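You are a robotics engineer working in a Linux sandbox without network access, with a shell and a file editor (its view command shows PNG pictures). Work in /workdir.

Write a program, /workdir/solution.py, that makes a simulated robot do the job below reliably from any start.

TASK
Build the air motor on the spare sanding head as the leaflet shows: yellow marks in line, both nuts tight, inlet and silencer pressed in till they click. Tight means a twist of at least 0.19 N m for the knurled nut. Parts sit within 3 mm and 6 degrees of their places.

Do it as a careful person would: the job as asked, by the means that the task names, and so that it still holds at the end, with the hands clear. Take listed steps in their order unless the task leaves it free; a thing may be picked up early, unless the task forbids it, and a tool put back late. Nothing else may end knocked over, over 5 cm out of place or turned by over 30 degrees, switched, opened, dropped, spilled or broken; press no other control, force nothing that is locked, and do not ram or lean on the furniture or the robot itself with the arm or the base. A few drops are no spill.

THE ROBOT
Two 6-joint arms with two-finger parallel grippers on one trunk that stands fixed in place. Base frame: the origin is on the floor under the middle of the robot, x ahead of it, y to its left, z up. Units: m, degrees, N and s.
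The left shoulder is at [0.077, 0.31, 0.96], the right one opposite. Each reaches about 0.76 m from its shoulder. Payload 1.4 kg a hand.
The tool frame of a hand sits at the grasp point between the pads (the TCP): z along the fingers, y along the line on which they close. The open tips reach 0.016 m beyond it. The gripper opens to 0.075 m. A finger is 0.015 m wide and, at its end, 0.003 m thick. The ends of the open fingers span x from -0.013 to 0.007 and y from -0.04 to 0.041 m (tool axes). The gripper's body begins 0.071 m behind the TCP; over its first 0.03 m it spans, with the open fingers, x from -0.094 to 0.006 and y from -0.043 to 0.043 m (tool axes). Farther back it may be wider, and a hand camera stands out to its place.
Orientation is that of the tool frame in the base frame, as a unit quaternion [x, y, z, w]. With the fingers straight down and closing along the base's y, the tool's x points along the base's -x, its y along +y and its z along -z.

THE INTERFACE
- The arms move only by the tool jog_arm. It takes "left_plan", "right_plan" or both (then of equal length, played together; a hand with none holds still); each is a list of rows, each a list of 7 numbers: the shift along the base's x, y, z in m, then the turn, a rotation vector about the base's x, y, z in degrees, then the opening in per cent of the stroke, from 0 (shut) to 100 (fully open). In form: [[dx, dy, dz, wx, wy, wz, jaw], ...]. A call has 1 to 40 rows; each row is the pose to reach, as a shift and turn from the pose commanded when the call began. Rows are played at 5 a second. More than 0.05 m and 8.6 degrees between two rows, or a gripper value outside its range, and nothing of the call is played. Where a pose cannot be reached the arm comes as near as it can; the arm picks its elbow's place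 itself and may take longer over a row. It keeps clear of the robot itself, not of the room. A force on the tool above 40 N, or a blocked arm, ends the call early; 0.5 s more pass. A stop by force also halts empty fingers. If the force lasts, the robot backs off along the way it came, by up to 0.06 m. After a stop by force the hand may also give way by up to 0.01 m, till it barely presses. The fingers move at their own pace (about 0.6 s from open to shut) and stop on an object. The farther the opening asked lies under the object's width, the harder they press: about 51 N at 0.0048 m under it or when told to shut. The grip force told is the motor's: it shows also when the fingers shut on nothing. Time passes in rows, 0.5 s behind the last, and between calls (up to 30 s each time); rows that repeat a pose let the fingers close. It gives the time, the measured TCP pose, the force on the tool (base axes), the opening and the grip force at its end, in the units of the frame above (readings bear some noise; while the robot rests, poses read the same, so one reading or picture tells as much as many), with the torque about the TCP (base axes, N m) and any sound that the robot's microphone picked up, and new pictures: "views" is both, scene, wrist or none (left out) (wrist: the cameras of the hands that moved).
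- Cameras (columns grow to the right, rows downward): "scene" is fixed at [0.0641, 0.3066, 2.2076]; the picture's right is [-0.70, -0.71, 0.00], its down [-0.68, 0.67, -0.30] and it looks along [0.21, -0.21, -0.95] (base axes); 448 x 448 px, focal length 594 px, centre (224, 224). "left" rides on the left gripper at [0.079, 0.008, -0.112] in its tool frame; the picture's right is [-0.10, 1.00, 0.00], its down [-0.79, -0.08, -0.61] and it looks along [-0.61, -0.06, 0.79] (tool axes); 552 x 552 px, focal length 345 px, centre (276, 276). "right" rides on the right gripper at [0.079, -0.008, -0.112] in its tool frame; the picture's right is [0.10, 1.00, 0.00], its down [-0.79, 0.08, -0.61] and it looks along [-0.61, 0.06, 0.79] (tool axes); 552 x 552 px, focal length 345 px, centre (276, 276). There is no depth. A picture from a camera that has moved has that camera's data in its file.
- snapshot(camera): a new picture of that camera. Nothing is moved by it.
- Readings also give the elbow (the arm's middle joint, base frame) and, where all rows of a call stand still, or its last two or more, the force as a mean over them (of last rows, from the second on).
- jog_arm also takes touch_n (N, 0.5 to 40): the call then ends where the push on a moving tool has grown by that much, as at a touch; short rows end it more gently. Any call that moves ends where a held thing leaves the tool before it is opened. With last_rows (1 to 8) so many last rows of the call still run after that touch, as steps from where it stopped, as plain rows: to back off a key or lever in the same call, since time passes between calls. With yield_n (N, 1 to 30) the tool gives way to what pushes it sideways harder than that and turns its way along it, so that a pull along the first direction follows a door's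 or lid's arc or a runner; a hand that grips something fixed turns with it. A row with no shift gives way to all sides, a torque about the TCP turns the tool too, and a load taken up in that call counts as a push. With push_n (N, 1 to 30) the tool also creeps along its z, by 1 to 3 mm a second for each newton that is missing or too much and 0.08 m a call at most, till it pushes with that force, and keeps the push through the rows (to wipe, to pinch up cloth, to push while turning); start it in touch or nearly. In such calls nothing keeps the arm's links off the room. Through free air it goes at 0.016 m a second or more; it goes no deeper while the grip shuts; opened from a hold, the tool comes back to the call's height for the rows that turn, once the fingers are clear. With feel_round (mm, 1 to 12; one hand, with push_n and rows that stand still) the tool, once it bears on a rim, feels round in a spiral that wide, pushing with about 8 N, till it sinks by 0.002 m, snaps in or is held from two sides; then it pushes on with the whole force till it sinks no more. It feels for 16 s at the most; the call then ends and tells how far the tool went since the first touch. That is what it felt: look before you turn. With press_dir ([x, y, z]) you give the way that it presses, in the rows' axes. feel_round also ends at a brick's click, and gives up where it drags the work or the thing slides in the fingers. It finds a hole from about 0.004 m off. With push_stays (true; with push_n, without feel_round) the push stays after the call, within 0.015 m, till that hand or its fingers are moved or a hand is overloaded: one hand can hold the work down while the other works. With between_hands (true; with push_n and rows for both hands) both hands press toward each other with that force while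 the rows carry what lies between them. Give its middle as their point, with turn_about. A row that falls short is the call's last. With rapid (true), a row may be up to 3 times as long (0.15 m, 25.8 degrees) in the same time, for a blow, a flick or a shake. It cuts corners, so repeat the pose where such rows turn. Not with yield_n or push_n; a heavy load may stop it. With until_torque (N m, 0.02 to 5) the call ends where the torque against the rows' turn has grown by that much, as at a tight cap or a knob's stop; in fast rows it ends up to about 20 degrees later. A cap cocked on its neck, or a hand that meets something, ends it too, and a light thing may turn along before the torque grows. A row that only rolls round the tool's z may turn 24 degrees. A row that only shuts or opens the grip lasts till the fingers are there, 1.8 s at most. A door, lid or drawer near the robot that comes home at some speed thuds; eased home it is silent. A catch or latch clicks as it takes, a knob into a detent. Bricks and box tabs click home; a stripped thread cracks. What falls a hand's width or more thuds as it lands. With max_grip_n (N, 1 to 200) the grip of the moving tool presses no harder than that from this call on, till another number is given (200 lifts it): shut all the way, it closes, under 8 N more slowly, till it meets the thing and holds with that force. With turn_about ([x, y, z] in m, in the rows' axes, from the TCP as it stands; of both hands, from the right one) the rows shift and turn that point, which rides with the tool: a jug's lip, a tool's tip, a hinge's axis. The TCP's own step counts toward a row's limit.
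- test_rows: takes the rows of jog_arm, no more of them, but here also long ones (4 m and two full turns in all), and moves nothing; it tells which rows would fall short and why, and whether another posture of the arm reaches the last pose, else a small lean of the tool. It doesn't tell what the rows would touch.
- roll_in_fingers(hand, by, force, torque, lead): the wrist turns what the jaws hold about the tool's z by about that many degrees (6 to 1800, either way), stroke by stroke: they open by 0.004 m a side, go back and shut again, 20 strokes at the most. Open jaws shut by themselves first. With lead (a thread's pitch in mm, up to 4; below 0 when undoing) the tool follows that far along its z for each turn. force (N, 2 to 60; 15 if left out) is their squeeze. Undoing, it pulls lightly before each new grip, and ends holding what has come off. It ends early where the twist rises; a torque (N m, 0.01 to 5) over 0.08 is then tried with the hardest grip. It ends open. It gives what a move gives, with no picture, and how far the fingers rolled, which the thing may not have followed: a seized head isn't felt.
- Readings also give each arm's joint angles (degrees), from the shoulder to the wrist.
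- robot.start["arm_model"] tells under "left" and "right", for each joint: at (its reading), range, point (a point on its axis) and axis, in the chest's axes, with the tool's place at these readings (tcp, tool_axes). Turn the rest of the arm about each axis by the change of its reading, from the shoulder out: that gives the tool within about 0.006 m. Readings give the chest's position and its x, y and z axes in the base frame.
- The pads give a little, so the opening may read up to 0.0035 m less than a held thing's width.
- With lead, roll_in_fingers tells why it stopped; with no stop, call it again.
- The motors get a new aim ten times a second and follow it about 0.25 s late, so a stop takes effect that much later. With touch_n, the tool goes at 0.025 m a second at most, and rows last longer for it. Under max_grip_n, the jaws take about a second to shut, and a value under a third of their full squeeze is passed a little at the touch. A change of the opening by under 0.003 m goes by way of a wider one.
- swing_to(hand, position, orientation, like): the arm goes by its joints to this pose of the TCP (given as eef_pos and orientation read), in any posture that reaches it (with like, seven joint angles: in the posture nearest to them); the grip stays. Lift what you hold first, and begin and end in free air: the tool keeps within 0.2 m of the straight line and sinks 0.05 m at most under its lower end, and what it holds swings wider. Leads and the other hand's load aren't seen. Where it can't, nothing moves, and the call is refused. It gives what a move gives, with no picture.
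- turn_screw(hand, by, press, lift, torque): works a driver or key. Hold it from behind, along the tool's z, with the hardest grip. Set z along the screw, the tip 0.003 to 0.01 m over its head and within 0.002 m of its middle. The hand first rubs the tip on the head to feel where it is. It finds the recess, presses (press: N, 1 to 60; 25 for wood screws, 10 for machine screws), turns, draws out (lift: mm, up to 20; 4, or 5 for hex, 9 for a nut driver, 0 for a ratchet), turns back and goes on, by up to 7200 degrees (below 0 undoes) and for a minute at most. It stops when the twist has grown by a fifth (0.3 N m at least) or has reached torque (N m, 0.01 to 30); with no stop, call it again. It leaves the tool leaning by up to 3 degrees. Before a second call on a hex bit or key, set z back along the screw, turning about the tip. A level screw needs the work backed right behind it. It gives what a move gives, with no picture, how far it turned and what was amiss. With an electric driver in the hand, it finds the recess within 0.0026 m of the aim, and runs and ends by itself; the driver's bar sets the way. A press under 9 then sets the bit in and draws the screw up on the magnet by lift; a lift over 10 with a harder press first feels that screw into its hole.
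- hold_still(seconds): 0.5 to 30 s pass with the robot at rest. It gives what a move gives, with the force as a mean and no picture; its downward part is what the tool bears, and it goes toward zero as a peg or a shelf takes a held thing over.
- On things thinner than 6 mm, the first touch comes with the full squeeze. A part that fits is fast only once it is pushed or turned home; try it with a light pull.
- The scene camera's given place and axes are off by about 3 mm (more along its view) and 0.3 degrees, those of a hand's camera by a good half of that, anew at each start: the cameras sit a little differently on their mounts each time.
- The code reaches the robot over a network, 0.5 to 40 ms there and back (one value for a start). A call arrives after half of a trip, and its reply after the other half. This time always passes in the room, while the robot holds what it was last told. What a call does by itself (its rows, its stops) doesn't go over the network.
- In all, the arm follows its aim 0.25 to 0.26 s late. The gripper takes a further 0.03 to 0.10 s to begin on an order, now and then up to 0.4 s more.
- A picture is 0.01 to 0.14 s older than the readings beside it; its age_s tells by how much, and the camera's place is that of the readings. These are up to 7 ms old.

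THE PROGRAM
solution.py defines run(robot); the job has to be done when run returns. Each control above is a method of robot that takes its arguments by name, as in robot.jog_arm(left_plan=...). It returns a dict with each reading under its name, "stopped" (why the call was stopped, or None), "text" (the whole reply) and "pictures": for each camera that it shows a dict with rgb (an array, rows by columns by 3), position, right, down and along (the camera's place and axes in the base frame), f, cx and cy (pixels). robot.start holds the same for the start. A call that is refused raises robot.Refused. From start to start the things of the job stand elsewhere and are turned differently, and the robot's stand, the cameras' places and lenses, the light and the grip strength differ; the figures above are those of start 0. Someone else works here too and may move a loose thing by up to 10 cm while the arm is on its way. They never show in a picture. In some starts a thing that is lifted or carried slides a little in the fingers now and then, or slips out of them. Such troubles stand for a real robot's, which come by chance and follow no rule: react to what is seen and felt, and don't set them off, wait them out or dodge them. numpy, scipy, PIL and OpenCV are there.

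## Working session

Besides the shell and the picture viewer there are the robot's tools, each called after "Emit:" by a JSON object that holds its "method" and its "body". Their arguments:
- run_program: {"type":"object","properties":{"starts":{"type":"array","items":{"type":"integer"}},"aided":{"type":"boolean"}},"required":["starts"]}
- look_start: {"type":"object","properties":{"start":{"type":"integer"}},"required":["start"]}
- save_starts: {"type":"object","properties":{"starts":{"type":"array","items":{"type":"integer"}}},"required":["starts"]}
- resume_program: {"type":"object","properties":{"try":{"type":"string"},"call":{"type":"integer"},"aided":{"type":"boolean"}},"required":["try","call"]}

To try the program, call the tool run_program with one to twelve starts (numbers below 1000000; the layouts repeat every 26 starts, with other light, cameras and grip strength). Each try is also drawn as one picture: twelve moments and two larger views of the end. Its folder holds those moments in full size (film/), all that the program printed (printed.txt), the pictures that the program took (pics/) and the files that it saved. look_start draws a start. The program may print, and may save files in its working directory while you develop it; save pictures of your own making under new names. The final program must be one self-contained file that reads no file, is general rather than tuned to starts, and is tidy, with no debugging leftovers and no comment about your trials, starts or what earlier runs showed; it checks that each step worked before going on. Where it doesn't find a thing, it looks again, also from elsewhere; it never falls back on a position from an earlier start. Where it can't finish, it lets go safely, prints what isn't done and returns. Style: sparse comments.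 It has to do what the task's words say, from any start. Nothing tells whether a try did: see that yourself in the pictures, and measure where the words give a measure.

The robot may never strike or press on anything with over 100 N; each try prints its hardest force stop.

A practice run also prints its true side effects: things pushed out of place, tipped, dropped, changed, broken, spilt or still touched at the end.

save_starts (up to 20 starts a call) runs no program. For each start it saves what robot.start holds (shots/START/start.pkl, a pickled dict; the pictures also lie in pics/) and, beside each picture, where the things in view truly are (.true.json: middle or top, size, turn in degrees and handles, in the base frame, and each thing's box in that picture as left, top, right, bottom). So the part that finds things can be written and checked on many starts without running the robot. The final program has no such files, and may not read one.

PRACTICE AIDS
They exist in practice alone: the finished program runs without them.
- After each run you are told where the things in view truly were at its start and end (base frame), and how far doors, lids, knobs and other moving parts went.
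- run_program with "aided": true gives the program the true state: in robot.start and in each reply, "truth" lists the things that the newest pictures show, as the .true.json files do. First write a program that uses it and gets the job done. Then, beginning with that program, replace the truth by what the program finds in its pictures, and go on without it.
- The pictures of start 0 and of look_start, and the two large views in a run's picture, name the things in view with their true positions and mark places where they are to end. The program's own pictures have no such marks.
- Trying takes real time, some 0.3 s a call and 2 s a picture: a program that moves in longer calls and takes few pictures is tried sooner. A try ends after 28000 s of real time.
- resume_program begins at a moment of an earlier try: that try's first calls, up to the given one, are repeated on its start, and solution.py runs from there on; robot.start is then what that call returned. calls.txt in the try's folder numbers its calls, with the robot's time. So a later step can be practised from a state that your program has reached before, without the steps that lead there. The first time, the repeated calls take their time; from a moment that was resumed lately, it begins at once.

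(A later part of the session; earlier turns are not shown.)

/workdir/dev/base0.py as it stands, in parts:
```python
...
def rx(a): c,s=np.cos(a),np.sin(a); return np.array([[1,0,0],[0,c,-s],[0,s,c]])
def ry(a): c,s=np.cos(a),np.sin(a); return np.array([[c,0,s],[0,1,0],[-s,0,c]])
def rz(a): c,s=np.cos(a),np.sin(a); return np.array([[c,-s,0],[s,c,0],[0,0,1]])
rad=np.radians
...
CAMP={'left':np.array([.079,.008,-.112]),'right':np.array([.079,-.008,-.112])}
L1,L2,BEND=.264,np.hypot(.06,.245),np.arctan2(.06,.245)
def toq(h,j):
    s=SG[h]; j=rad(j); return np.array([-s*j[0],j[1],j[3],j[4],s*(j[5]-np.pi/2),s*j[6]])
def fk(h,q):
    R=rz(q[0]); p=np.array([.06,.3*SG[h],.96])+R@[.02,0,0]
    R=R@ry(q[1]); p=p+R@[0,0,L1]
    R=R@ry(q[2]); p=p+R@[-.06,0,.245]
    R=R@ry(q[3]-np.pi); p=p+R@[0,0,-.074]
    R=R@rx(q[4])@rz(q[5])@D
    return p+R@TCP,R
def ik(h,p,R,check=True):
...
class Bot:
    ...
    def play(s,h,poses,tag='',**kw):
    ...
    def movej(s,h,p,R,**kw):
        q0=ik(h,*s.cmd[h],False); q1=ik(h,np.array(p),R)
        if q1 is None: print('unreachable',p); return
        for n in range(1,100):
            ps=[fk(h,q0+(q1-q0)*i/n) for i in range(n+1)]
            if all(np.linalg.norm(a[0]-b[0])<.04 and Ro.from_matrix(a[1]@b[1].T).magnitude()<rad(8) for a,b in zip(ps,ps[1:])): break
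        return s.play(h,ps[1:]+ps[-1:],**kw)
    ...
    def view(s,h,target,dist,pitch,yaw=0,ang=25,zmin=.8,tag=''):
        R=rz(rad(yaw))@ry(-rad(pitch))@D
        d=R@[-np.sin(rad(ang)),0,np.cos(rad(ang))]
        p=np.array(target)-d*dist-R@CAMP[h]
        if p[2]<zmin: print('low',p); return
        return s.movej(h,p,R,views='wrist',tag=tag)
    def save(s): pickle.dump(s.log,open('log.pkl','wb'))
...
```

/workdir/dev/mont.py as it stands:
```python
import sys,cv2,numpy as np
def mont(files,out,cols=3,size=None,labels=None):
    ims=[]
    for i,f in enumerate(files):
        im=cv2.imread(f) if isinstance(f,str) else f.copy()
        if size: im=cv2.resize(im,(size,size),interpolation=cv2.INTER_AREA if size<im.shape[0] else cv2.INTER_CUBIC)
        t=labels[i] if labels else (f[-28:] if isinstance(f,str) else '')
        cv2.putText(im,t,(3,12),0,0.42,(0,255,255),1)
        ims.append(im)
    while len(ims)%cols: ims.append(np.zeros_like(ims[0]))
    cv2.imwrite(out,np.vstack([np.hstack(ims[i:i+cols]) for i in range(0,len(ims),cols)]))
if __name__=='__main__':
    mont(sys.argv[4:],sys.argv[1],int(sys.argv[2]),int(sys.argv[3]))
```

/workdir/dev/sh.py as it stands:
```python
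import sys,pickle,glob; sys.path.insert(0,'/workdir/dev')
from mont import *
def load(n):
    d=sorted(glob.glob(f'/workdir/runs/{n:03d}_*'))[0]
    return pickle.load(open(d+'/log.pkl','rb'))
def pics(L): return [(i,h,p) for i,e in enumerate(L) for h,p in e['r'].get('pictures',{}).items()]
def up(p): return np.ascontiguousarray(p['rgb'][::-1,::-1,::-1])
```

View /workdir/view/a.png

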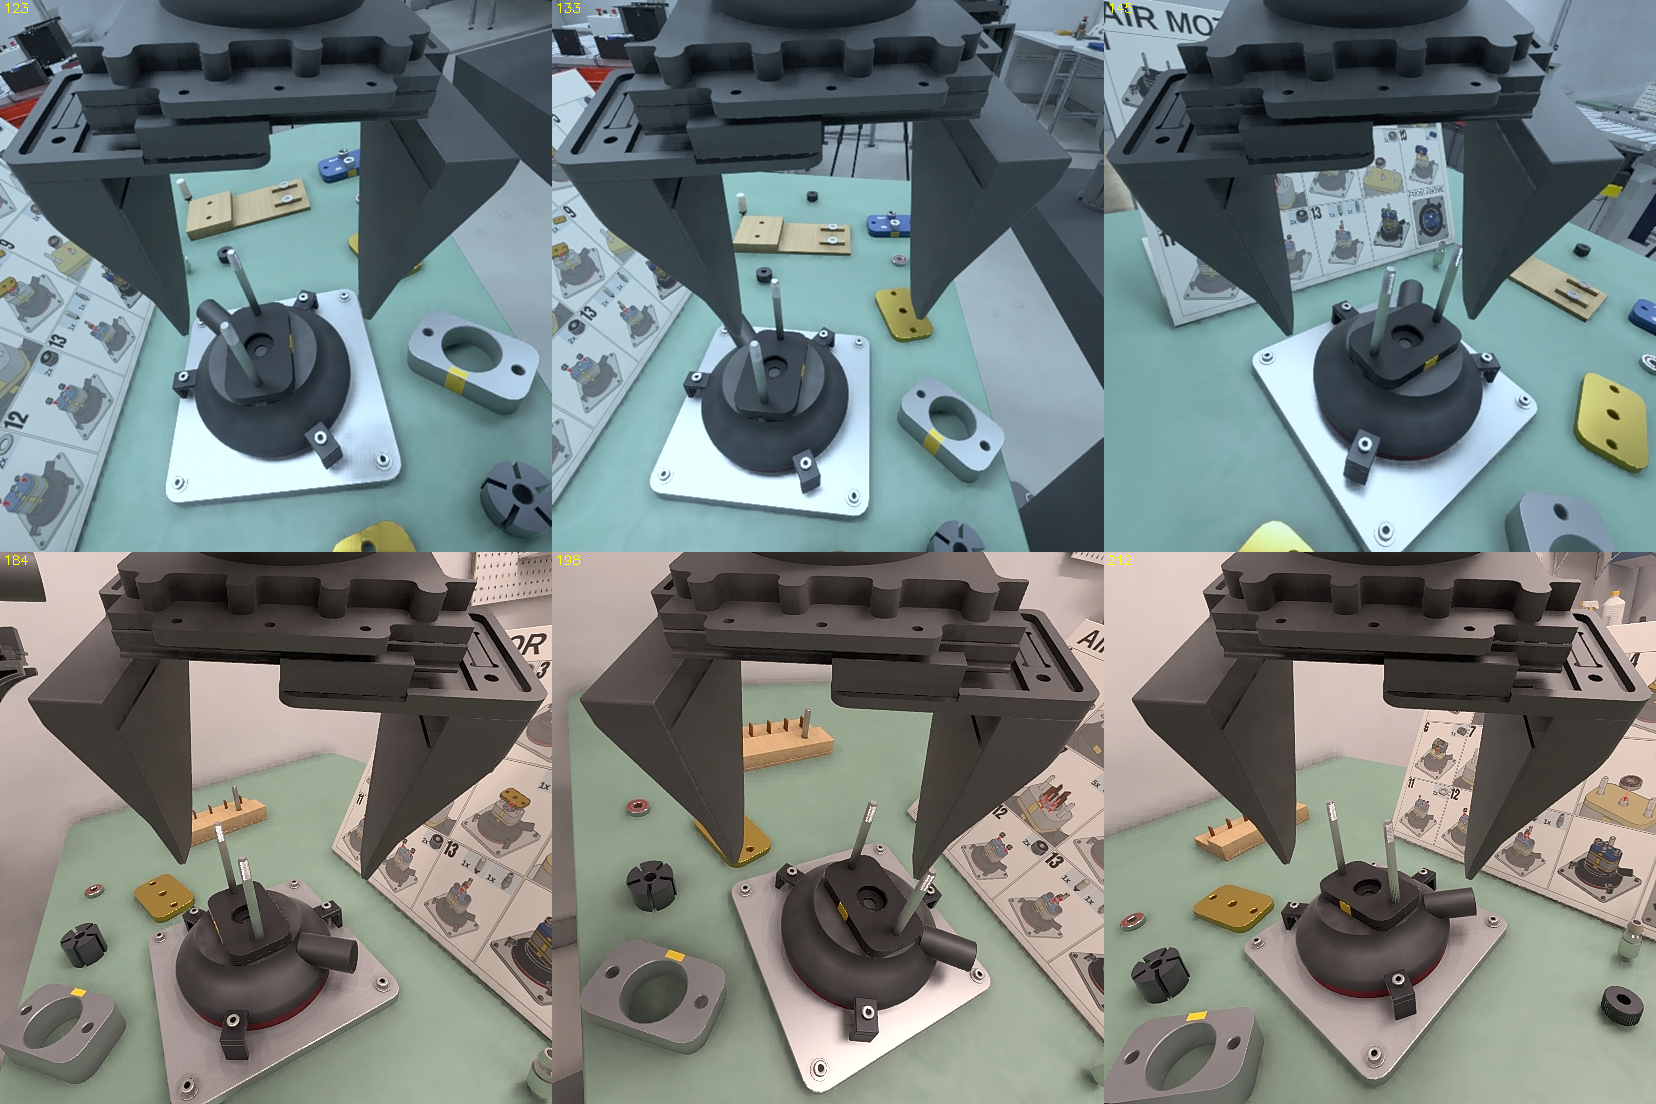

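```bash
cd /workdir; cat > dev/cal1.py <<'E'
import sys; sys.path.insert(0,'dev')
from sh import *
from base0 import *
from scipy.optimize import least_squares
import itertools
np.set_printoptions(suppress=True,linewidth=200)
SC=np.array([[x*.082,y*.082,.014] for x,y in((1,1),(1,-1),(-1,-1),(-1,1))]+[[.083*np.cos(a),.083*np.sin(a),.035] for a in rad([0,120,240])])
def cam(p): return np.array(p['position']),Ro.from_matrix(np.c_[p['right'],p['down'],p['along']]).as_matrix()
def proj(c,R,X,f=345.1,cc=275.5,k=0):
    Y=(X-c)@R; u=Y[:,:2]/Y[:,2:]; return u*(1+k*(u*u).sum(1,keepdims=True))*f+cc
def cands(rgb):
    g=np.sqrt(rgb.astype('f').mean(2)+5); best=None
    for r in (3,4.2,6):
        gs=cv2.GaussianBlur(g,(0,0),r/4.5)
        ring=np.stack([cv2.warpAffine(gs,np.array([[1,0,r*np.cos(a)],[0,1,r*np.sin(a)]]),g.shape,borderMode=1) for a in np.arange(8)*np.pi/4])
        s=np.sort(ring,0)[1]-gs
        best=s if best is None else np.maximum(best,s)
    m=(best==cv2.dilate(best,np.ones((9,9))))&(best>1)
    v,u=np.nonzero(m); o=np.argsort(-best[v,u])[:80]
    return np.c_[u,v][o].astype(float),best[v,u][o]
def fine(g,c,R,X):
    t=np.arange(-28,29)*.00025; xx,yy=np.meshgrid(t,t)
    uv=proj(c,R,X+np.c_[xx.ravel(),yy.ravel(),0*xx.ravel()]).astype('f').reshape(57,57,2)
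    pt=cv2.remap(g,uv[...,0],uv[...,1],cv2.INTER_CUBIC)
    rr=np.hypot(xx,yy)[13:-13,13:-13]; T=np.clip((rr-.0014)/.0014,0,1).astype('f'); M=(rr<.0038).astype('f')
    s=cv2.matchTemplate(pt,T,cv2.TM_CCOEFF_NORMED,mask=M); s[~np.isfinite(s)]=0
    v,u=np.unravel_index(s.argmax(),s.shape)
    if min(u,v)<1 or max(u,v)>25: return None,0
    du=(s[v,u-1]-s[v,u+1])/2/(s[v,u-1]+s[v,u+1]-2*s[v,u]); dv=(s[v-1,u]-s[v+1,u])/2/(s[v-1,u]+s[v+1,u]-2*s[v,u])
    return proj(c,R,X+[[(u+du-13)*.00025,(v+dv-13)*.00025,0]])[0],s[v,u]
def pose(c,R,X,uv,w=1):
    r=least_squares(lambda x:np.r_[(proj(c+x[:3],Ro.from_rotvec(x[3:]).as_matrix()@R,X)-uv).ravel(),x[:3]/.02*w,x[3:]/.1*w],np.zeros(6),loss='soft_l1')
    return c+r.x[:3],Ro.from_rotvec(r.x[3:]).as_matrix()@R
if __name__=='__main__':
  H=np.array([.491,.003,.74]); out=[]
  for run in('008_start0','008_start26'):
    L=pickle.load(open(f'runs/{run}/log.pkl','rb'))
    for i,h,p in pics(L):
        c,R=cam(p); c=c-H; C,w=cands(p['rgb']); uv=proj(c,R,SC); z=uv@[1,1j]; Z=C@[1,1j]; best=(0,)
        for a,b in itertools.combinations(range(7),2):
            for A in Z[abs(Z-z[a])<55]:
                for B in Z[abs(Z-z[b])<55]:
                    k=(B-A)/(z[b]-z[a])
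                    if abs(k-1)>.18: continue
                    d=abs((A+k*(z-z[a]))[:,None]-Z); s=(np.exp(-(d/7)**2)*w).max(1).sum()
                    if s>best[0]: best=(s,d)
        d=best[1]; ok=d.min(1)<10
        c2,R2=pose(c,R,SC[ok],C[d.argmin(1)][ok])
        g=p['rgb'].astype('f').mean(2); obs={}
        for k in range(7):
            u,s=fine(g,c2,R2,SC[k])
            if s>.7: obs[k]=u
        if len(obs)>=5: out.append(dict(run=run,i=i,h=h,c=c2,R=R2,obs=obs,p=p,r={k:v for k,v in L[i]['r'].items() if k!='pictures'},cmd=L[i]['cmd']))
  print(len(out))
  def res(x):
    X=x[:21].reshape(7,3); r=[(X[:4]-SC[:4]).ravel()*1e5]
    for n,o in enumerate(out):
        y=x[25+6*n:31+6*n]; ks=list(o['obs'])
        r.append((proj(o['c']+y[:3],Ro.from_rotvec(y[3:]).as_matrix()@o['R'],X[ks],345.1+x[21],275.5+x[22:24],x[24])-np.array(list(o['obs'].values()))).ravel())
    return np.concatenate(r+[x[21:25]*W])
  from scipy.sparse import lil_matrix
  for W in (0,1e4):
    x=np.r_[SC.ravel(),np.zeros(4+6*len(out))]; r0=res(x)
    own=np.concatenate([[-1]*12]+[[n]*(2*len(o['obs'])) for n,o in enumerate(out)]+[[-1]*4])
    for it in range(12):
        r0=res(x); J=np.zeros((len(r0),len(x)))
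        for k in range(25): d=x.copy(); d[k]+=1e-6; J[:,k]=(res(d)-r0)/1e-6
        for k in range(6):
            d=x.copy(); d[25+k::6]+=1e-6; m=own>=0; J[np.nonzero(m)[0],25+k+6*own[m]]=((res(d)-r0)/1e-6)[m]
        w=np.where(own>=0,1/np.sqrt(1+(r0/(.3 if it>3 else 3))**2),1); x=x-np.linalg.lstsq(J*w[:,None],r0*w,rcond=None)[0]
    print((x[12:21]*1000).round(2),x[21:25],np.median(abs(r0)),np.percentile(abs(r0),[90,99]))
  for n,o in enumerate(out):
    y=x[25+6*n:31+6*n]; o['c']=o['c']+y[:3]; o['R']=Ro.from_rotvec(y[3:]).as_matrix()@o['R']; o['err']=abs(r0[own==n]).max()
  pickle.dump(out,open('dev/cal1.pkl','wb'))
E
time python3 dev/cal1.py
```

```text
71
[ 80.05   0.09  36.89 -40.06  69.38  36.92 -40.04 -69.29  36.9 ] [-0.02084712 -0.28457246 -0.64679015  0.00054903] 0.04290999540411633 [0.12472189 0.27155204]
[ 80.08   0.07  36.88 -40.06  69.38  36.91 -40.05 -69.31  36.88] [ 0.        -0.        -0.        -0.0000005] 0.043090974124922354 [0.13164663 0.27413864]
real	0m13.537s
user	0m16.192s
sys	0m1.187s
```

```bash
cd /workdir; cat > dev/cal2.py <<'E'
from cal1 import *
O=[o for o in pickle.load(open('dev/cal1.pkl','rb')) if o['err']<.5]
def chain(h,q):
    R=rz(q[0]); p=np.array([.06,.3*SG[h],.96]); P=[p]; A=[R[:,2]]
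    p=p+R@[.02,0,0]; P+=[p]; A+=[R[:,1]]*3
    R=R@ry(q[1]); p=p+R@[0,0,L1]; P+=[p]
    R=R@ry(q[2]); p=p+R@[-.06,0,.245]; P+=[p]
    R=R@ry(q[3]-np.pi); p=p+R@[0,0,-.074]; P+=[p,p]; A+=[R[:,0]]
    R=R@rx(q[4])@rz(q[5]); A+=[R[:,2]]; R=R@D
    return np.array(P),np.array(A),p+R@TCP,R
def grav(h,q):
    P,A,p,R=chain(h,q)
    ms=[(1,1.2,(P[1]+P[2])/2),(2,.9,(P[2]+P[3])/2),(3,.45,(P[3]*.3+P[4]*.7)),(4,.35,P[4]+R[:,2]*.01),(5,.6,P[4]+R@[.005,0,.08])]
    return np.array([sum(A[j]@np.cross(c-P[j],[0,0,-9.81*m]) for k,m,c in ms if k>=j) for j in range(6)])
if __name__=='__main__':
  for run in('008_start0','008_start26'):
   for h in SG:
    S=[o for o in O if o['run']==run and o['h']==h]
    Ms=[]
    for o in S:
        o['q']=toq(h,o['r'][h+'_joint angles']); p,R=fk(h,o['q']); c,Rc=cam(o['p']); Ms.append(np.r_[R.T@(c-p),Ro.from_matrix(R.T@Rc).as_rotvec()])
    M=np.mean(Ms,0); MR=Ro.from_rotvec(M[3:]).as_matrix(); print(run,h,len(S),M.round(5),np.std(Ms,0).round(5))
    for o in S:
        c,Rc=cam(o['p']); R=Rc@MR.T; o['q']=ik(h,c-R@M[:3],R,False); o['g']=grav(h,o['q']); o['s']=np.sign(ik(h,*o['cmd'],False)-o['q'])
    for mode in range(4):
        def res(x):
            r=[]
            for o in S:
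                dq=x[:6]+(mode>0)*x[17:23]*o['g']+(mode>1)*x[23:29]*np.tanh(o['g']/.03)+(mode>2)*x[29:35]*o['s']
                p,R=fk(h,o['q']+rad(dq)); c=p+R@(M[:3]+x[6:9]/1e3); Rc=R@Ro.from_rotvec(rad(x[9:12])).as_matrix()@MR
                Z=rz(rad(x[15]))
                r.append(np.r_[(c-Z@o['c']*(1+x[16]/100)-[.491,.003,.74])*1e3-x[12:15],5*Ro.from_matrix(Rc@(Z@o['R']).T).as_rotvec(degrees=True)])
            return np.r_[np.ravel(r),x[6:9]/1.5*.3,x[9:12]/.15*.3,x[15]*10,x[17:]*.3]
        r=least_squares(res,np.zeros(35)); x=r.x
        print(' ',mode,'rms',r.fun[:6*len(S)].reshape(-1,6).std(0).round(2),'off',x[:6].round(2),'cam',x[6:12].round(2),'H',x[12:15].round(1),'sc',x[16].round(2),'\n      ',x[17:17+6*mode].round(2))
E
cd /workdir; PYTHONPATH=dev python3 dev/cal2.py
```

```text
Traceback (most recent call last):
  File "/workdir/dev/cal2.py", line 1, in <module>
    from cal1 import *
  File "/workdir/dev/cal1.py", line 2, in <module>
    from sh import *
  File "/workdir/dev/sh.py", line 2, in <module>
    from mont import *
  File "/workdir/dev/mont.py", line 1, in <module>
    import sys,cv2,numpy as np
ModuleNotFoundError: No module named 'cv2'
```

```bash
cd /workdir; python3 dev/cal2.py
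```

```text
008_start0 left 12 [ 0.0783   0.00777 -0.11265 -0.49717 -0.54719  1.60061] [0.00054 0.00089 0.00022 0.00071 0.00131 0.00061]
  0 rms [0.62 0.73 1.23 0.75 0.95 0.65] off [ 0.29  1.06 -0.51  3.97  1.07  0.13] cam [-0.66  0.57  5.    0.06 -0.02 -0.01] H [-10.5  -5.2  -5.4] sc 4.99 
       []
  1 rms [0.57 0.75 1.17 0.51 0.64 0.66] off [ 0.27  0.73 -6.42  4.32  1.13  0.15] cam [-0.08  0.53  4.75  0.07 -0.01 -0.01] H [-9.8 -5.9 -6. ] sc 5.52 
       [ 0.    0.06  1.1  -0.1   1.03  1.61]
  2 rms [0.55 0.72 1.16 0.53 0.65 0.57] off [ 0.25  0.72 -6.58  4.42  1.13  0.14] cam [ 0.    0.53  4.85  0.07 -0.02 -0.01] H [-10.   -5.9  -5.9] sc 5.52 
       [-0.    0.06  1.12 -0.2   1.2   0.   -0.    0.   -0.   -0.   -0.02  0.4 ]
  3 rms [0.52 0.67 0.9  0.4  0.44 0.22] off [ 0.33  0.92 -4.33  4.13  1.07  0.05] cam [ 0.23  0.48  1.85  0.1  -0.07 -0.01] H [-9.8 -5.3 -5.8] sc 6.28 
       [ 0.    0.03  0.73  0.12 -0.55 -0.    0.   -0.    0.    0.    0.06  0.07 -0.11 -0.09  0.04  0.06 -0.17 -0.05]
008_start0 right 20 [ 0.07898 -0.00823 -0.11281 -0.53356 -0.48369  1.41439] [0.00057 0.00042 0.00028 0.00087 0.00088 0.00059]
  0 rms [2.42 2.19 5.88 5.46 4.97 0.92] off [-1.   -0.77  2.1   3.74  1.38  0.18] cam [-5.72  0.53 15.52 -0.43  0.3  -0.  ] H [-24.4  -7.1   2.8] sc -0.87 
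       []
  1 rms [2.42 2.11 5.71 5.27 4.92 0.86] off [-0.86  2.31 25.82  1.32  1.37  0.02] cam [-6.    0.81 14.15 -0.4   0.18 -0.01] H [-26.6  -7.2  -1.5] sc -0.96 
       [-0.   -0.4  -4.41  2.14  0.53 -1.54]
  2 rms [2.42 2.1  5.69 5.18 4.99 0.91] off [-0.89  2.22 25.57  1.41  1.35  0.07] cam [-5.98  0.78 13.43 -0.42  0.23 -0.01] H [-26.5  -7.5  -0.6] sc -0.85 
       [-0.   -0.4  -4.37  2.12 -1.19 -0.02 -0.    0.    0.    0.    0.28 -0.38]
  3 rms [2.56 1.67 5.24 4.9  4.78 0.66] off [-0.82  3.69 24.03  0.91  1.39  0.08] cam [-6.61  1.41 14.53 -0.31  0.29 -0.02] H [-27.2  -7.3  -0.6] sc -1.66 
       [-0.   -0.58 -3.99  2.33 -0.73 -0.01  0.    0.    0.    0.    0.17 -0.82 -0.15  0.34 -0.17  0.03  0.04 -0.21]
008_start26 left 16 [ 0.07838  0.00781 -0.11253 -0.49647 -0.54724  1.60124] [0.00036 0.0008  0.00024 0.00096 0.00089 0.00079]
  0 rms [0.71 0.91 1.21 0.63 0.62 0.62] off [-0.09  0.2   0.49  3.81  1.2   0.45] cam [ 0.63  1.23  5.92  0.04  0.02 -0.03] H [-15.6  -4.6  -0.8] sc 4.96 
       []
  1 rms [0.71 0.92 1.16 0.61 0.51 0.62] off [-0.16 -0.4  -1.6   4.12  1.21  0.51] cam [ 0.73  1.21  5.42  0.04  0.01 -0.02] H [-16.5  -4.6   0.8] sc 5.07 
       [-0.    0.05  0.41 -0.15  0.44  2.42]
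  2 rms [0.71 0.92 1.13 0.56 0.5  0.51] off [-0.14 -0.48 -1.53  4.19  1.19  0.48] cam [ 0.77  1.19  5.51  0.04  0.03 -0.02] H [-16.6  -4.3   1.3] sc 5.01 
       [ 0.    0.06  0.38 -0.1  -0.4   0.02  0.    0.    0.    0.    0.12  0.54]
  3 rms [0.59 0.66 0.88 0.46 0.4  0.42] off [ 0.05 -0.38 -2.3   4.28  1.15  0.36] cam [ 0.84  1.28  1.84  0.06  0.   -0.03] H [-15.5  -4.    3.1] sc 5.56 
       [ 0.    0.07  0.48 -0.12 -0.93  0.    0.   -0.    0.    0.    0.09  0.14 -0.16 -0.08 -0.    0.02 -0.14 -0.03]
008_start26 right 21 [ 0.07907 -0.00825 -0.11289 -0.53323 -0.48357  1.41506] [0.00057 0.00035 0.00027 0.00095 0.00072 0.0007 ]
  0 rms [1.1  1.13 1.21 0.86 0.91 0.82] off [-0.81  0.43 -0.92  5.9   1.41  0.24] cam [ 0.17 -0.64  2.51  0.11 -0.    0.01] H [-19.2  -3.2   2.3] sc 5.37 
       []
  1 rms [1.05 1.13 1.26 0.75 0.75 0.8 ] off [-0.79  0.66 -4.21  5.92  1.41  0.23] cam [ 0.45 -0.6   3.41  0.09 -0.09  0.01] H [-18.4  -2.4   0.4] sc 5.54 
       [ 0.    0.    0.62  0.04  0.71 -0.22]
  2 rms [1.04 1.12 1.26 0.75 0.75 0.81] off [-0.8   0.64 -4.28  5.94  1.41  0.23] cam [ 0.45 -0.61  3.32  0.09 -0.08  0.01] H [-18.4  -2.4   0.5] sc 5.55 
       [-0.    0.    0.63  0.03  0.45  0.   -0.   -0.    0.   -0.    0.04 -0.04]
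  3 rms [0.81 0.9  1.01 0.87 0.61 0.56] off [-0.77  0.6  -5.84  5.61  1.43  0.24] cam [ 1.09 -0.42  2.1   0.1  -0.05  0.01] H [-16.9  -0.8  -2.9] sc 6.21 
       [-0.    0.06  0.93 -0.15  0.24 -0.    0.   -0.   -0.   -0.    0.04 -0.25 -0.12 -0.04  0.17  0.12 -0.06 -0.1 ]
```

```bash
cd /workdir; cat > dev/t.py <<'E'
from cal2 import *
L=load(8)
for h in SG:
  A=[];B=[];Q=[];S=[]
  for i,hh,p in pics(L):
    if hh!=h: continue
    r=L[i]['r']; q=toq(h,r[h+'_joint angles']); pe=np.array(r[h+'_eef_pos']); Re=Ro.from_quat(r[h+'_orientation']).as_matrix(); c,Rc=cam(p)
    A.append(np.r_[Re.T@(c-pe)*1e3,Ro.from_matrix(Re.T@Rc).as_rotvec()]); B.append(np.degrees(ik(h,pe,Re,False)-q)); Q.append(np.degrees(q)); S.append(np.degrees(ik(h,*L[i]['cmd'],False)-q))
  print(np.mean(A,0).round(4),np.std(A,0).round(4)); print(np.mean(B,0).round(2),np.std(B,0).round(2))
  print(np.array(B)[:14,0].round(2),np.array(S)[:14,0].round(2),sep='\n')
import os
for h in SG:
  A=[]
  for s in os.listdir('shots'):
    d=pickle.load(open(f'shots/{s}/start.pkl','rb')); m=d['arm_model'][h]; R=np.array(m['tool_axes']).T; c,Rc=cam(d['pictures'][h])
    A.append(np.r_[R.T@(c-m['tcp']-[0,0,.96])*1e3,Ro.from_matrix(R.T@Rc).as_rotvec(),(np.array(d[h+'_eef_pos'])-m['tcp']-[0,0,.96])*1e3,d[h+'_width']*1e3])
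  print(np.mean(A,0).round(5),np.std(A,0).round(4))
E
python3 dev/t.py
```

```text
[  78.075     7.6817 -112.5531   -0.4974   -0.5473    1.6007] [0.5495 0.7926 0.2013 0.0014 0.0011 0.0008]
[ 0.01 -0.01  0.01 -0.01 -0.02 -0.01] [0.03 0.07 0.12 0.11 0.07 0.05]
[ 0.02  0.04  0.01  0.02  0.04  0.04  0.01 -0.03  0.04 -0.02  0.01 -0.03  0.05  0.04]
[-0.26  0.23 -0.49 -0.35  0.11 -0.   -0.51 -0.2   0.18 -0.53 -0.4   0.12  0.17  0.27]
[  78.9633   -8.2415 -112.8996   -0.5338   -0.4836    1.4142] [0.4972 0.3992 0.2309 0.0012 0.001  0.0007]
[ 0.    0.    0.01 -0.   -0.   -0.  ] [0.04 0.07 0.11 0.11 0.06 0.06]
[ 0.05 -0.04  0.04  0.    0.04 -0.01  0.04  0.05  0.04  0.03  0.02 -0.02 -0.01 -0.03]
[ 0.18 -0.15 -0.22 -0.33  0.12  0.52 -0.27  0.34  0.41  0.35  0.11  0.3  -0.01  0.22]
[  79.06815    7.72465 -112.97937   -0.49642   -0.5475     1.60127   -0.06071    0.08214   -0.01071   75.02143] [0.7215 0.7921 0.126  0.0009 0.0009 0.0008 0.1291 0.1255 0.1113 0.1544]
[  78.98276   -7.65521 -112.71419   -0.53357   -0.4839     1.41509    0.05714    0.00714   -0.00357   75.02143] [0.6644 0.6341 0.1645 0.0009 0.0009 0.0009 0.1208 0.1387 0.0981 0.1423]
```

```bash
cd /workdir; cat > dev/t.py <<'E'
from base0 import *
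for H in([.49,0],[.555,0],[.555,-.04],[.54,-.06],[.53,-.1]):
  for h in SG:
    res=[]
    for yaw in (90,-90):
      for pit in range(-70,71,10):
        for roll in (0,):
          for off in (0,.02):
            R=rz(rad(yaw))@ry(-rad(pit))@rx(rad(roll))@D
            qs=[ik(h,np.array([H[0],H[1]+off*SG[h],z])-R[:,2]*.012,R) for z in (.90,.82)]
            if all(q is not None for q in qs): res.append((yaw,pit,off,np.degrees(qs[0]).round().astype(int)[2:].tolist()))
    print(H,h,[r[:3] for r in res][::2],res[-1:])
    print('    radial min pitch',[min([pit for pit in range(0,80,5) if ik(h,np.array([H[0],H[1],z]),rz(np.arctan2(H[1]-.3*SG[h],H[0]-.06))@ry(-rad(pit))@D) is not None]) for z in (.82,.87,.92)])
E
python3 dev/t.py
cat > dev/e3.py <<'E'
def run(robot):
    b=Bot(robot)
    b.movej('left',[.35,.25,1.0],D); b.movej('right',[.35,-.25,1.0],D)
    T=np.array([.40,.05,.93])
    b.view('right',T+[0,0,.02],.26,55,75,ang=20)
    for yaw,pit,jaw in ((0,0,100),(0,0,0),(60,0,0),(60,0,100),(-100,0,100),(-100,0,0),(-100,0,40),(-50,0,40),(-100,40,40),(-100,40,100)):
        b.jaw['left']=jaw
        b.movej('left',T,rz(rad(yaw))@ry(-rad(pit))@D); b.play('left',[b.cmd['left']]*3,views='wrist')
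        b.log.append(dict(h='right',r=robot.snapshot(camera='right')))
    b.view('right',T+[0,0,.1],.40,65,75,ang=20)
    for yaw,pit in((0,0),(60,0),(-100,0)):
        b.movej('left',T,rz(rad(yaw))@ry(-rad(pit))@D)
        b.log.append(dict(h='right',r=robot.snapshot(camera='right')))
        b.log.append(dict(h='right',r=robot.snapshot(camera='scene')))
    b.save()
E
cat dev/base0.py dev/e3.py > solution.py
```

```text
[0.49, 0] left [(90, -50, 0.02), (90, -40, 0.02), (90, -30, 0.02), (-90, 20, 0.02), (-90, 30, 0.02), (-90, 40, 0.02), (-90, 50, 0.02), (-90, 60, 0.02), (-90, 70, 0.02)] [(-90, 70, 0.02, [94, 12, -64, -49])]
    radial min pitch [15, 15, 20]
[0.49, 0] right [(90, 20, 0.02), (90, 30, 0.02), (90, 40, 0.02), (90, 50, 0.02), (90, 60, 0.02), (90, 70, 0.02), (-90, -40, 0), (-90, -30, 0), (-90, -20, 0.02)] [(-90, -20, 0.02, [65, 63, 18, -114])]
    radial min pitch [15, 15, 20]
[0.555, 0] left [(90, -60, 0.02), (90, -50, 0.02), (90, -40, 0.02), (-90, 50, 0), (-90, 60, 0), (-90, 70, 0)] [(-90, 70, 0.02, [67, 27, -66, -53])]
    radial min pitch [25, 30, 35]
[0.555, 0] right [(90, 50, 0), (90, 60, 0), (90, 70, 0), (-90, -60, 0.02), (-90, -50, 0.02), (-90, -40, 0.02)] [(-90, -30, 0.02, [36, 72, 29, -110])]
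    radial min pitch [25, 30, 35]
[0.555, -0.04] left [(90, -40, 0.02), (-90, 60, 0.02), (-90, 70, 0.02)] [(-90, 70, 0.02, [66, 20, -63, -45])]
    radial min pitch [30, 35, 40]
[0.555, -0.04] right [(90, 50, 0), (90, 60, 0), (90, 70, 0), (-90, -70, 0), (-90, -60, 0), (-90, -50, 0), (-90, -40, 0), (-90, -30, 0)] [(-90, -30, 0.02, [43, 71, 29, -105])]
    radial min pitch [20, 25, 30]
[0.54, -0.06] left [(-90, 50, 0.02), (-90, 60, 0.02), (-90, 70, 0.02)] [(-90, 70, 0.02, [71, 14, -61, -41])]
    radial min pitch [30, 35, 40]
[0.54, -0.06] right [(90, 40, 0), (90, 50, 0), (90, 60, 0), (90, 70, 0), (-90, -70, 0), (-90, -60, 0), (-90, -50, 0), (-90, -40, 0), (-90, -30, 0), (-90, -20, 0)] [(-90, -20, 0.02, [46, 75, 19, -105])]
    radial min pitch [15, 20, 25]
[0.53, -0.1] left [(-90, 50, 0.02), (-90, 60, 0.02), (-90, 70, 0.02)] [(-90, 70, 0.02, [70, 8, -58, -35])]
    radial min pitch [35, 40, 40]
[0.53, -0.1] right [(90, 20, 0.02), (90, 30, 0.02), (90, 40, 0.02), (90, 50, 0.02), (90, 60, 0.02), (90, 70, 0.02), (-90, -70, 0.02), (-90, -60, 0.02), (-90, -50, 0.02), (-90, -40, 0.02), (-90, -30, 0.02), (-90, -20, 0.02), (-90, -10, 0.02)] [(-90, -10, 0.02, [48, 78, 10, -103])]
    radial min pitch [10, 15, 20]
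```

Emit:
{"method": "run_program", "body": {"starts": [26], "aided": true}}

```text
start 26: the program ran to its end; ended at 51 s after 43 calls; force stops 0; side effects: none; picture: runs/009_start26/film.png
truly, at the start (base frame, m): ball bearing middle [0.325, 0.25, 0.744], turned 60.0 degrees; ball bearing middle [0.341, -0.276, 0.744], turned 29.0 degrees; motor shaft middle [0.584, 0.328, 0.781], turned -85.0 degrees; end plate middle [0.417, 0.172, 0.745], turned -73.0 degrees; end plate middle [0.344, -0.154, 0.745], turned 108.0 degrees; rotor middle [0.323, 0.118, 0.755], turned 43.0 degrees; motor cylinder middle [0.311, 0.011, 0.755], turned 138.0 degrees; vane middle [0.476, 0.368, 0.761], turned -85.0 degrees; vane middle [0.508, 0.371, 0.761], turned -85.0 degrees; vane middle [0.54, 0.374, 0.761], turned -85.0 degrees; vane middle [0.571, 0.377, 0.761], turned -85.0 degrees; vane middle [0.603, 0.379, 0.761], turned -85.0 degrees; motor cover middle [0.349, -0.378, 0.754], turned -173.0 degrees; washer middle [0.456, -0.304, 0.757], turned -86.0 degrees; washer middle [0.46, -0.348, 0.757], turned -86.0 degrees; knurled nut middle [0.514, -0.471, 0.749], turned 106.0 degrees
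truly, at the end (base frame, m): ball bearing middle [0.325, 0.25, 0.744], turned 60.0 degrees; ball bearing middle [0.341, -0.276, 0.744], turned 29.0 degrees; motor shaft middle [0.584, 0.328, 0.781], turned -85.0 degrees; end plate middle [0.417, 0.172, 0.745], turned -73.0 degrees; end plate middle [0.344, -0.154, 0.745], turned 108.0 degrees; rotor middle [0.323, 0.118, 0.755], turned 43.0 degrees; motor cylinder middle [0.311, 0.011, 0.755], turned 138.0 degrees; vane middle [0.476, 0.368, 0.761], turned -85.0 degrees; vane middle [0.508, 0.371, 0.761], turned -85.0 degrees; vane middle [0.54, 0.374, 0.761], turned -85.0 degrees; vane middle [0.571, 0.377, 0.761], turned -85.0 degrees; motor cover middle [0.349, -0.378, 0.754], turned -173.0 degrees; knurled nut middle [0.514, -0.471, 0.749], turned 106.0 degrees; knurled nut middle [0.554, -0.205, 0.749], turned 27.0 degrees; air inlet middle [0.614, -0.196, 0.762], turned 46.0 degrees; silencer middle [0.64, -0.389, 0.764], turned -16.0 degrees
```

```bash
cd /workdir; python3 - <<'E'
import sys; sys.path.insert(0,'dev')
from sh import *
L=load(9); P=pics(L); print([(i,h[0]) for i,h,p in P]); print(L[5]['r'].keys())
D={i:p for i,h,p in P}
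g=lambda im:(255*(im/255.)**.6).astype('u1')
mont([g(up(D[i])) for i in (5,14,17,20,7,35)],'view/a.png',3,None,[str(i) for i in (5,14,17,20,7,35)])
E
```

```text
[(2, 'r'), (4, 'l'), (5, 'r'), (7, 'l'), (8, 'r'), (10, 'l'), (11, 'r'), (13, 'l'), (14, 'r'), (16, 'l'), (17, 'r'), (19, 'l'), (20, 'r'), (22, 'l'), (23, 'r'), (25, 'l'), (26, 'r'), (28, 'l'), (29, 'r'), (31, 'l'), (32, 'r'), (33, 'r'), (35, 'r'), (36, 's'), (38, 'r'), (39, 's'), (41, 'r'), (42, 's')]
dict_keys(['stopped', 'text', 'taken', 'truth', 'pictures'])
```

View /workdir/view/a.png

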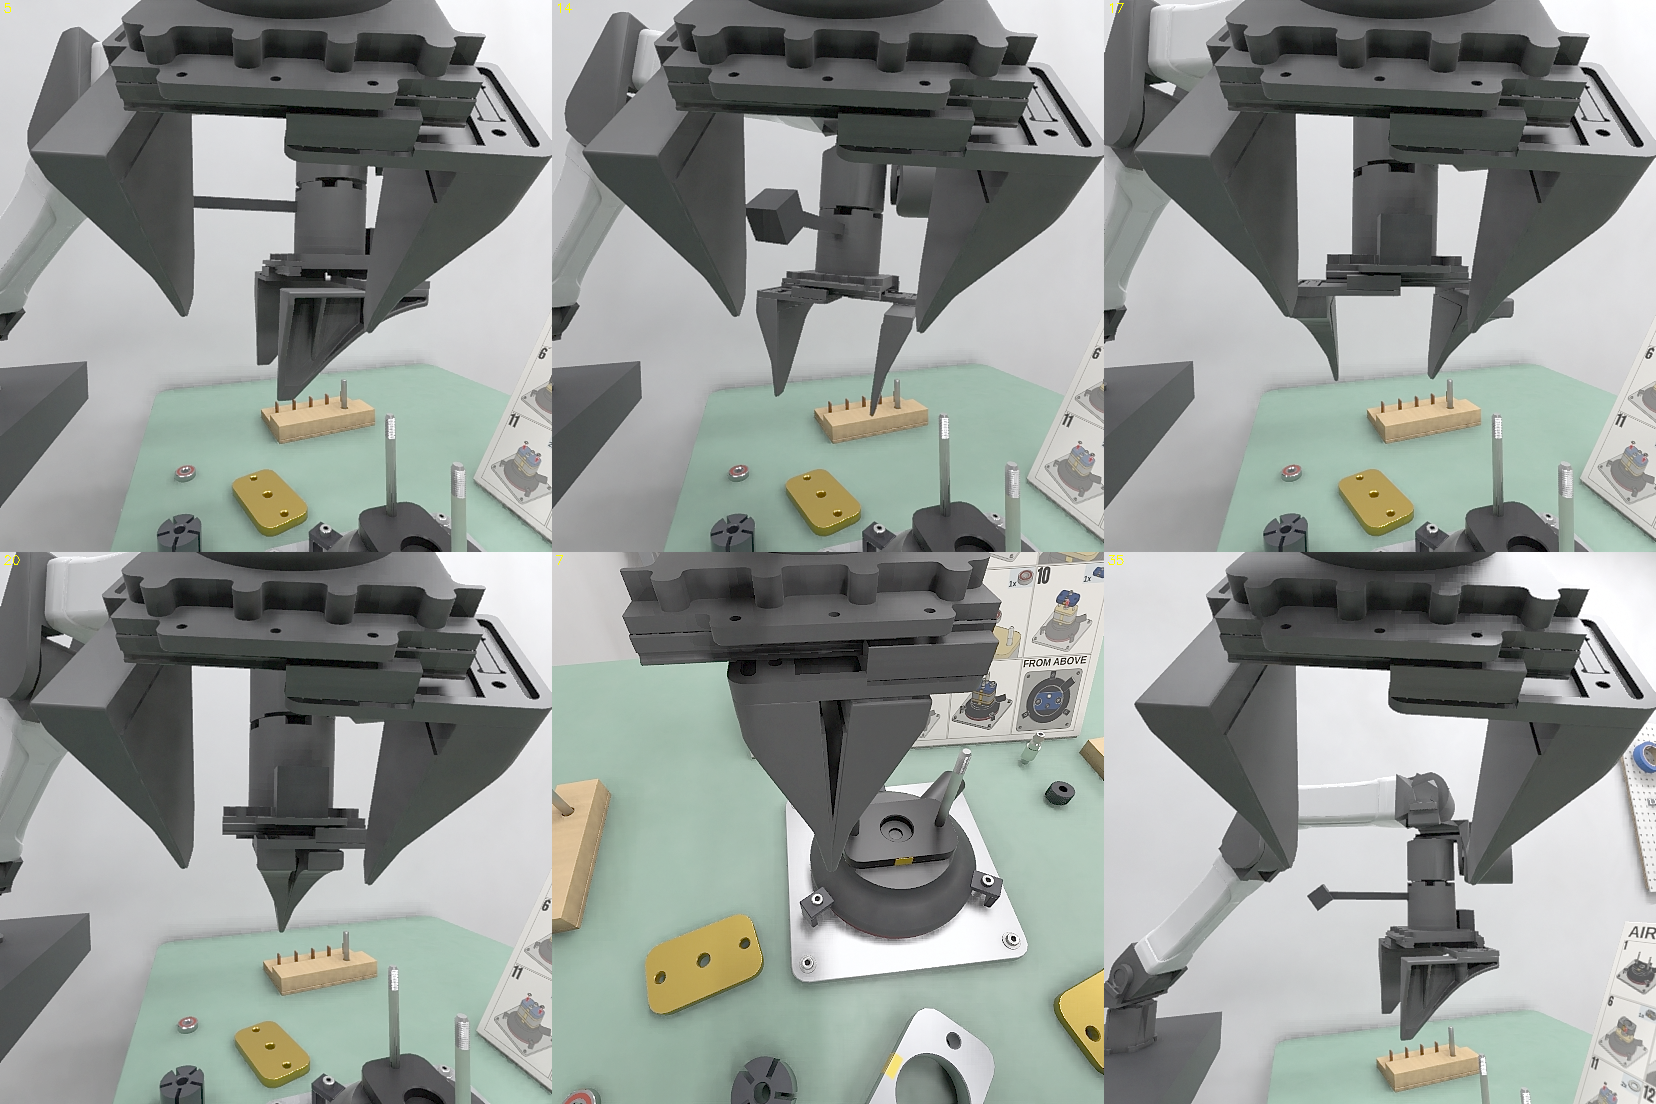

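```bash
cd /workdir; cat > dev/t.py <<'E'
from cal2 import *
L=load(9); P={i:p for i,h,p in pics(L)}
MR={'left':Ro.from_rotvec([-.4964,-.5475,1.6013]).as_matrix(),'right':Ro.from_rotvec([-.5336,-.4839,1.4151]).as_matrix()}
OFF={'left':rad([0,.2,.49,3.8,1.2,.45]),'right':rad([-.8,.43,-.9,5.9,1.4,.24])}
def tool(h,r): return fk(h,toq(h,r[h+'_joint angles'])+OFF[h])
ims=[]
for i,ax,val,s in((5,1,-.04,.00035),(17,0,0,.00035),(20,0,0,.00035),(35,1,0,.0009),(41,0,-.044,.0009),(23,0,0,.00035)):
    r=L[i-1]['r']; p,R=tool('right',r); c=p+R@CAMP['right']; Rc=R@MR['right']; p,R=tool('left',r)
    a,b=np.meshgrid((np.arange(520)-260)*s+(-.04 if ax else 0),(np.arange(520)-440)*s)
    X=np.zeros((520*520,3)); X[:,2]=b.ravel(); X[:,ax]=val; X[:,1-ax]=a.ravel()
    uv=proj(c,Rc,p+X@R.T).astype('f').reshape(520,520,2)
    im=cv2.remap((255*(P[i]['rgb'][...,::-1]/255.)**.6).astype('u1'),uv[...,0],uv[...,1],cv2.INTER_CUBIC)
    st=20 if s<.0005 else 50
    for k in range(-400,400,st):
        u=int(round((k/1e3-a[0,0])/s)); v=int(round((k/1e3-b[0,0])/s))
        cv2.line(im,(u,0),(u,520),(0,0,255),1); cv2.line(im,(0,v),(520,v),(0,0,255),1)
        cv2.putText(im,str(k),(u+1,515),0,.35,(255,0,0)); cv2.putText(im,str(k),(0,v-2),0,.35,(255,0,0))
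    ims.append(im)
mont(ims,'view/a.png',3)
E
python3 dev/t.py
```

```text
(no output)
```

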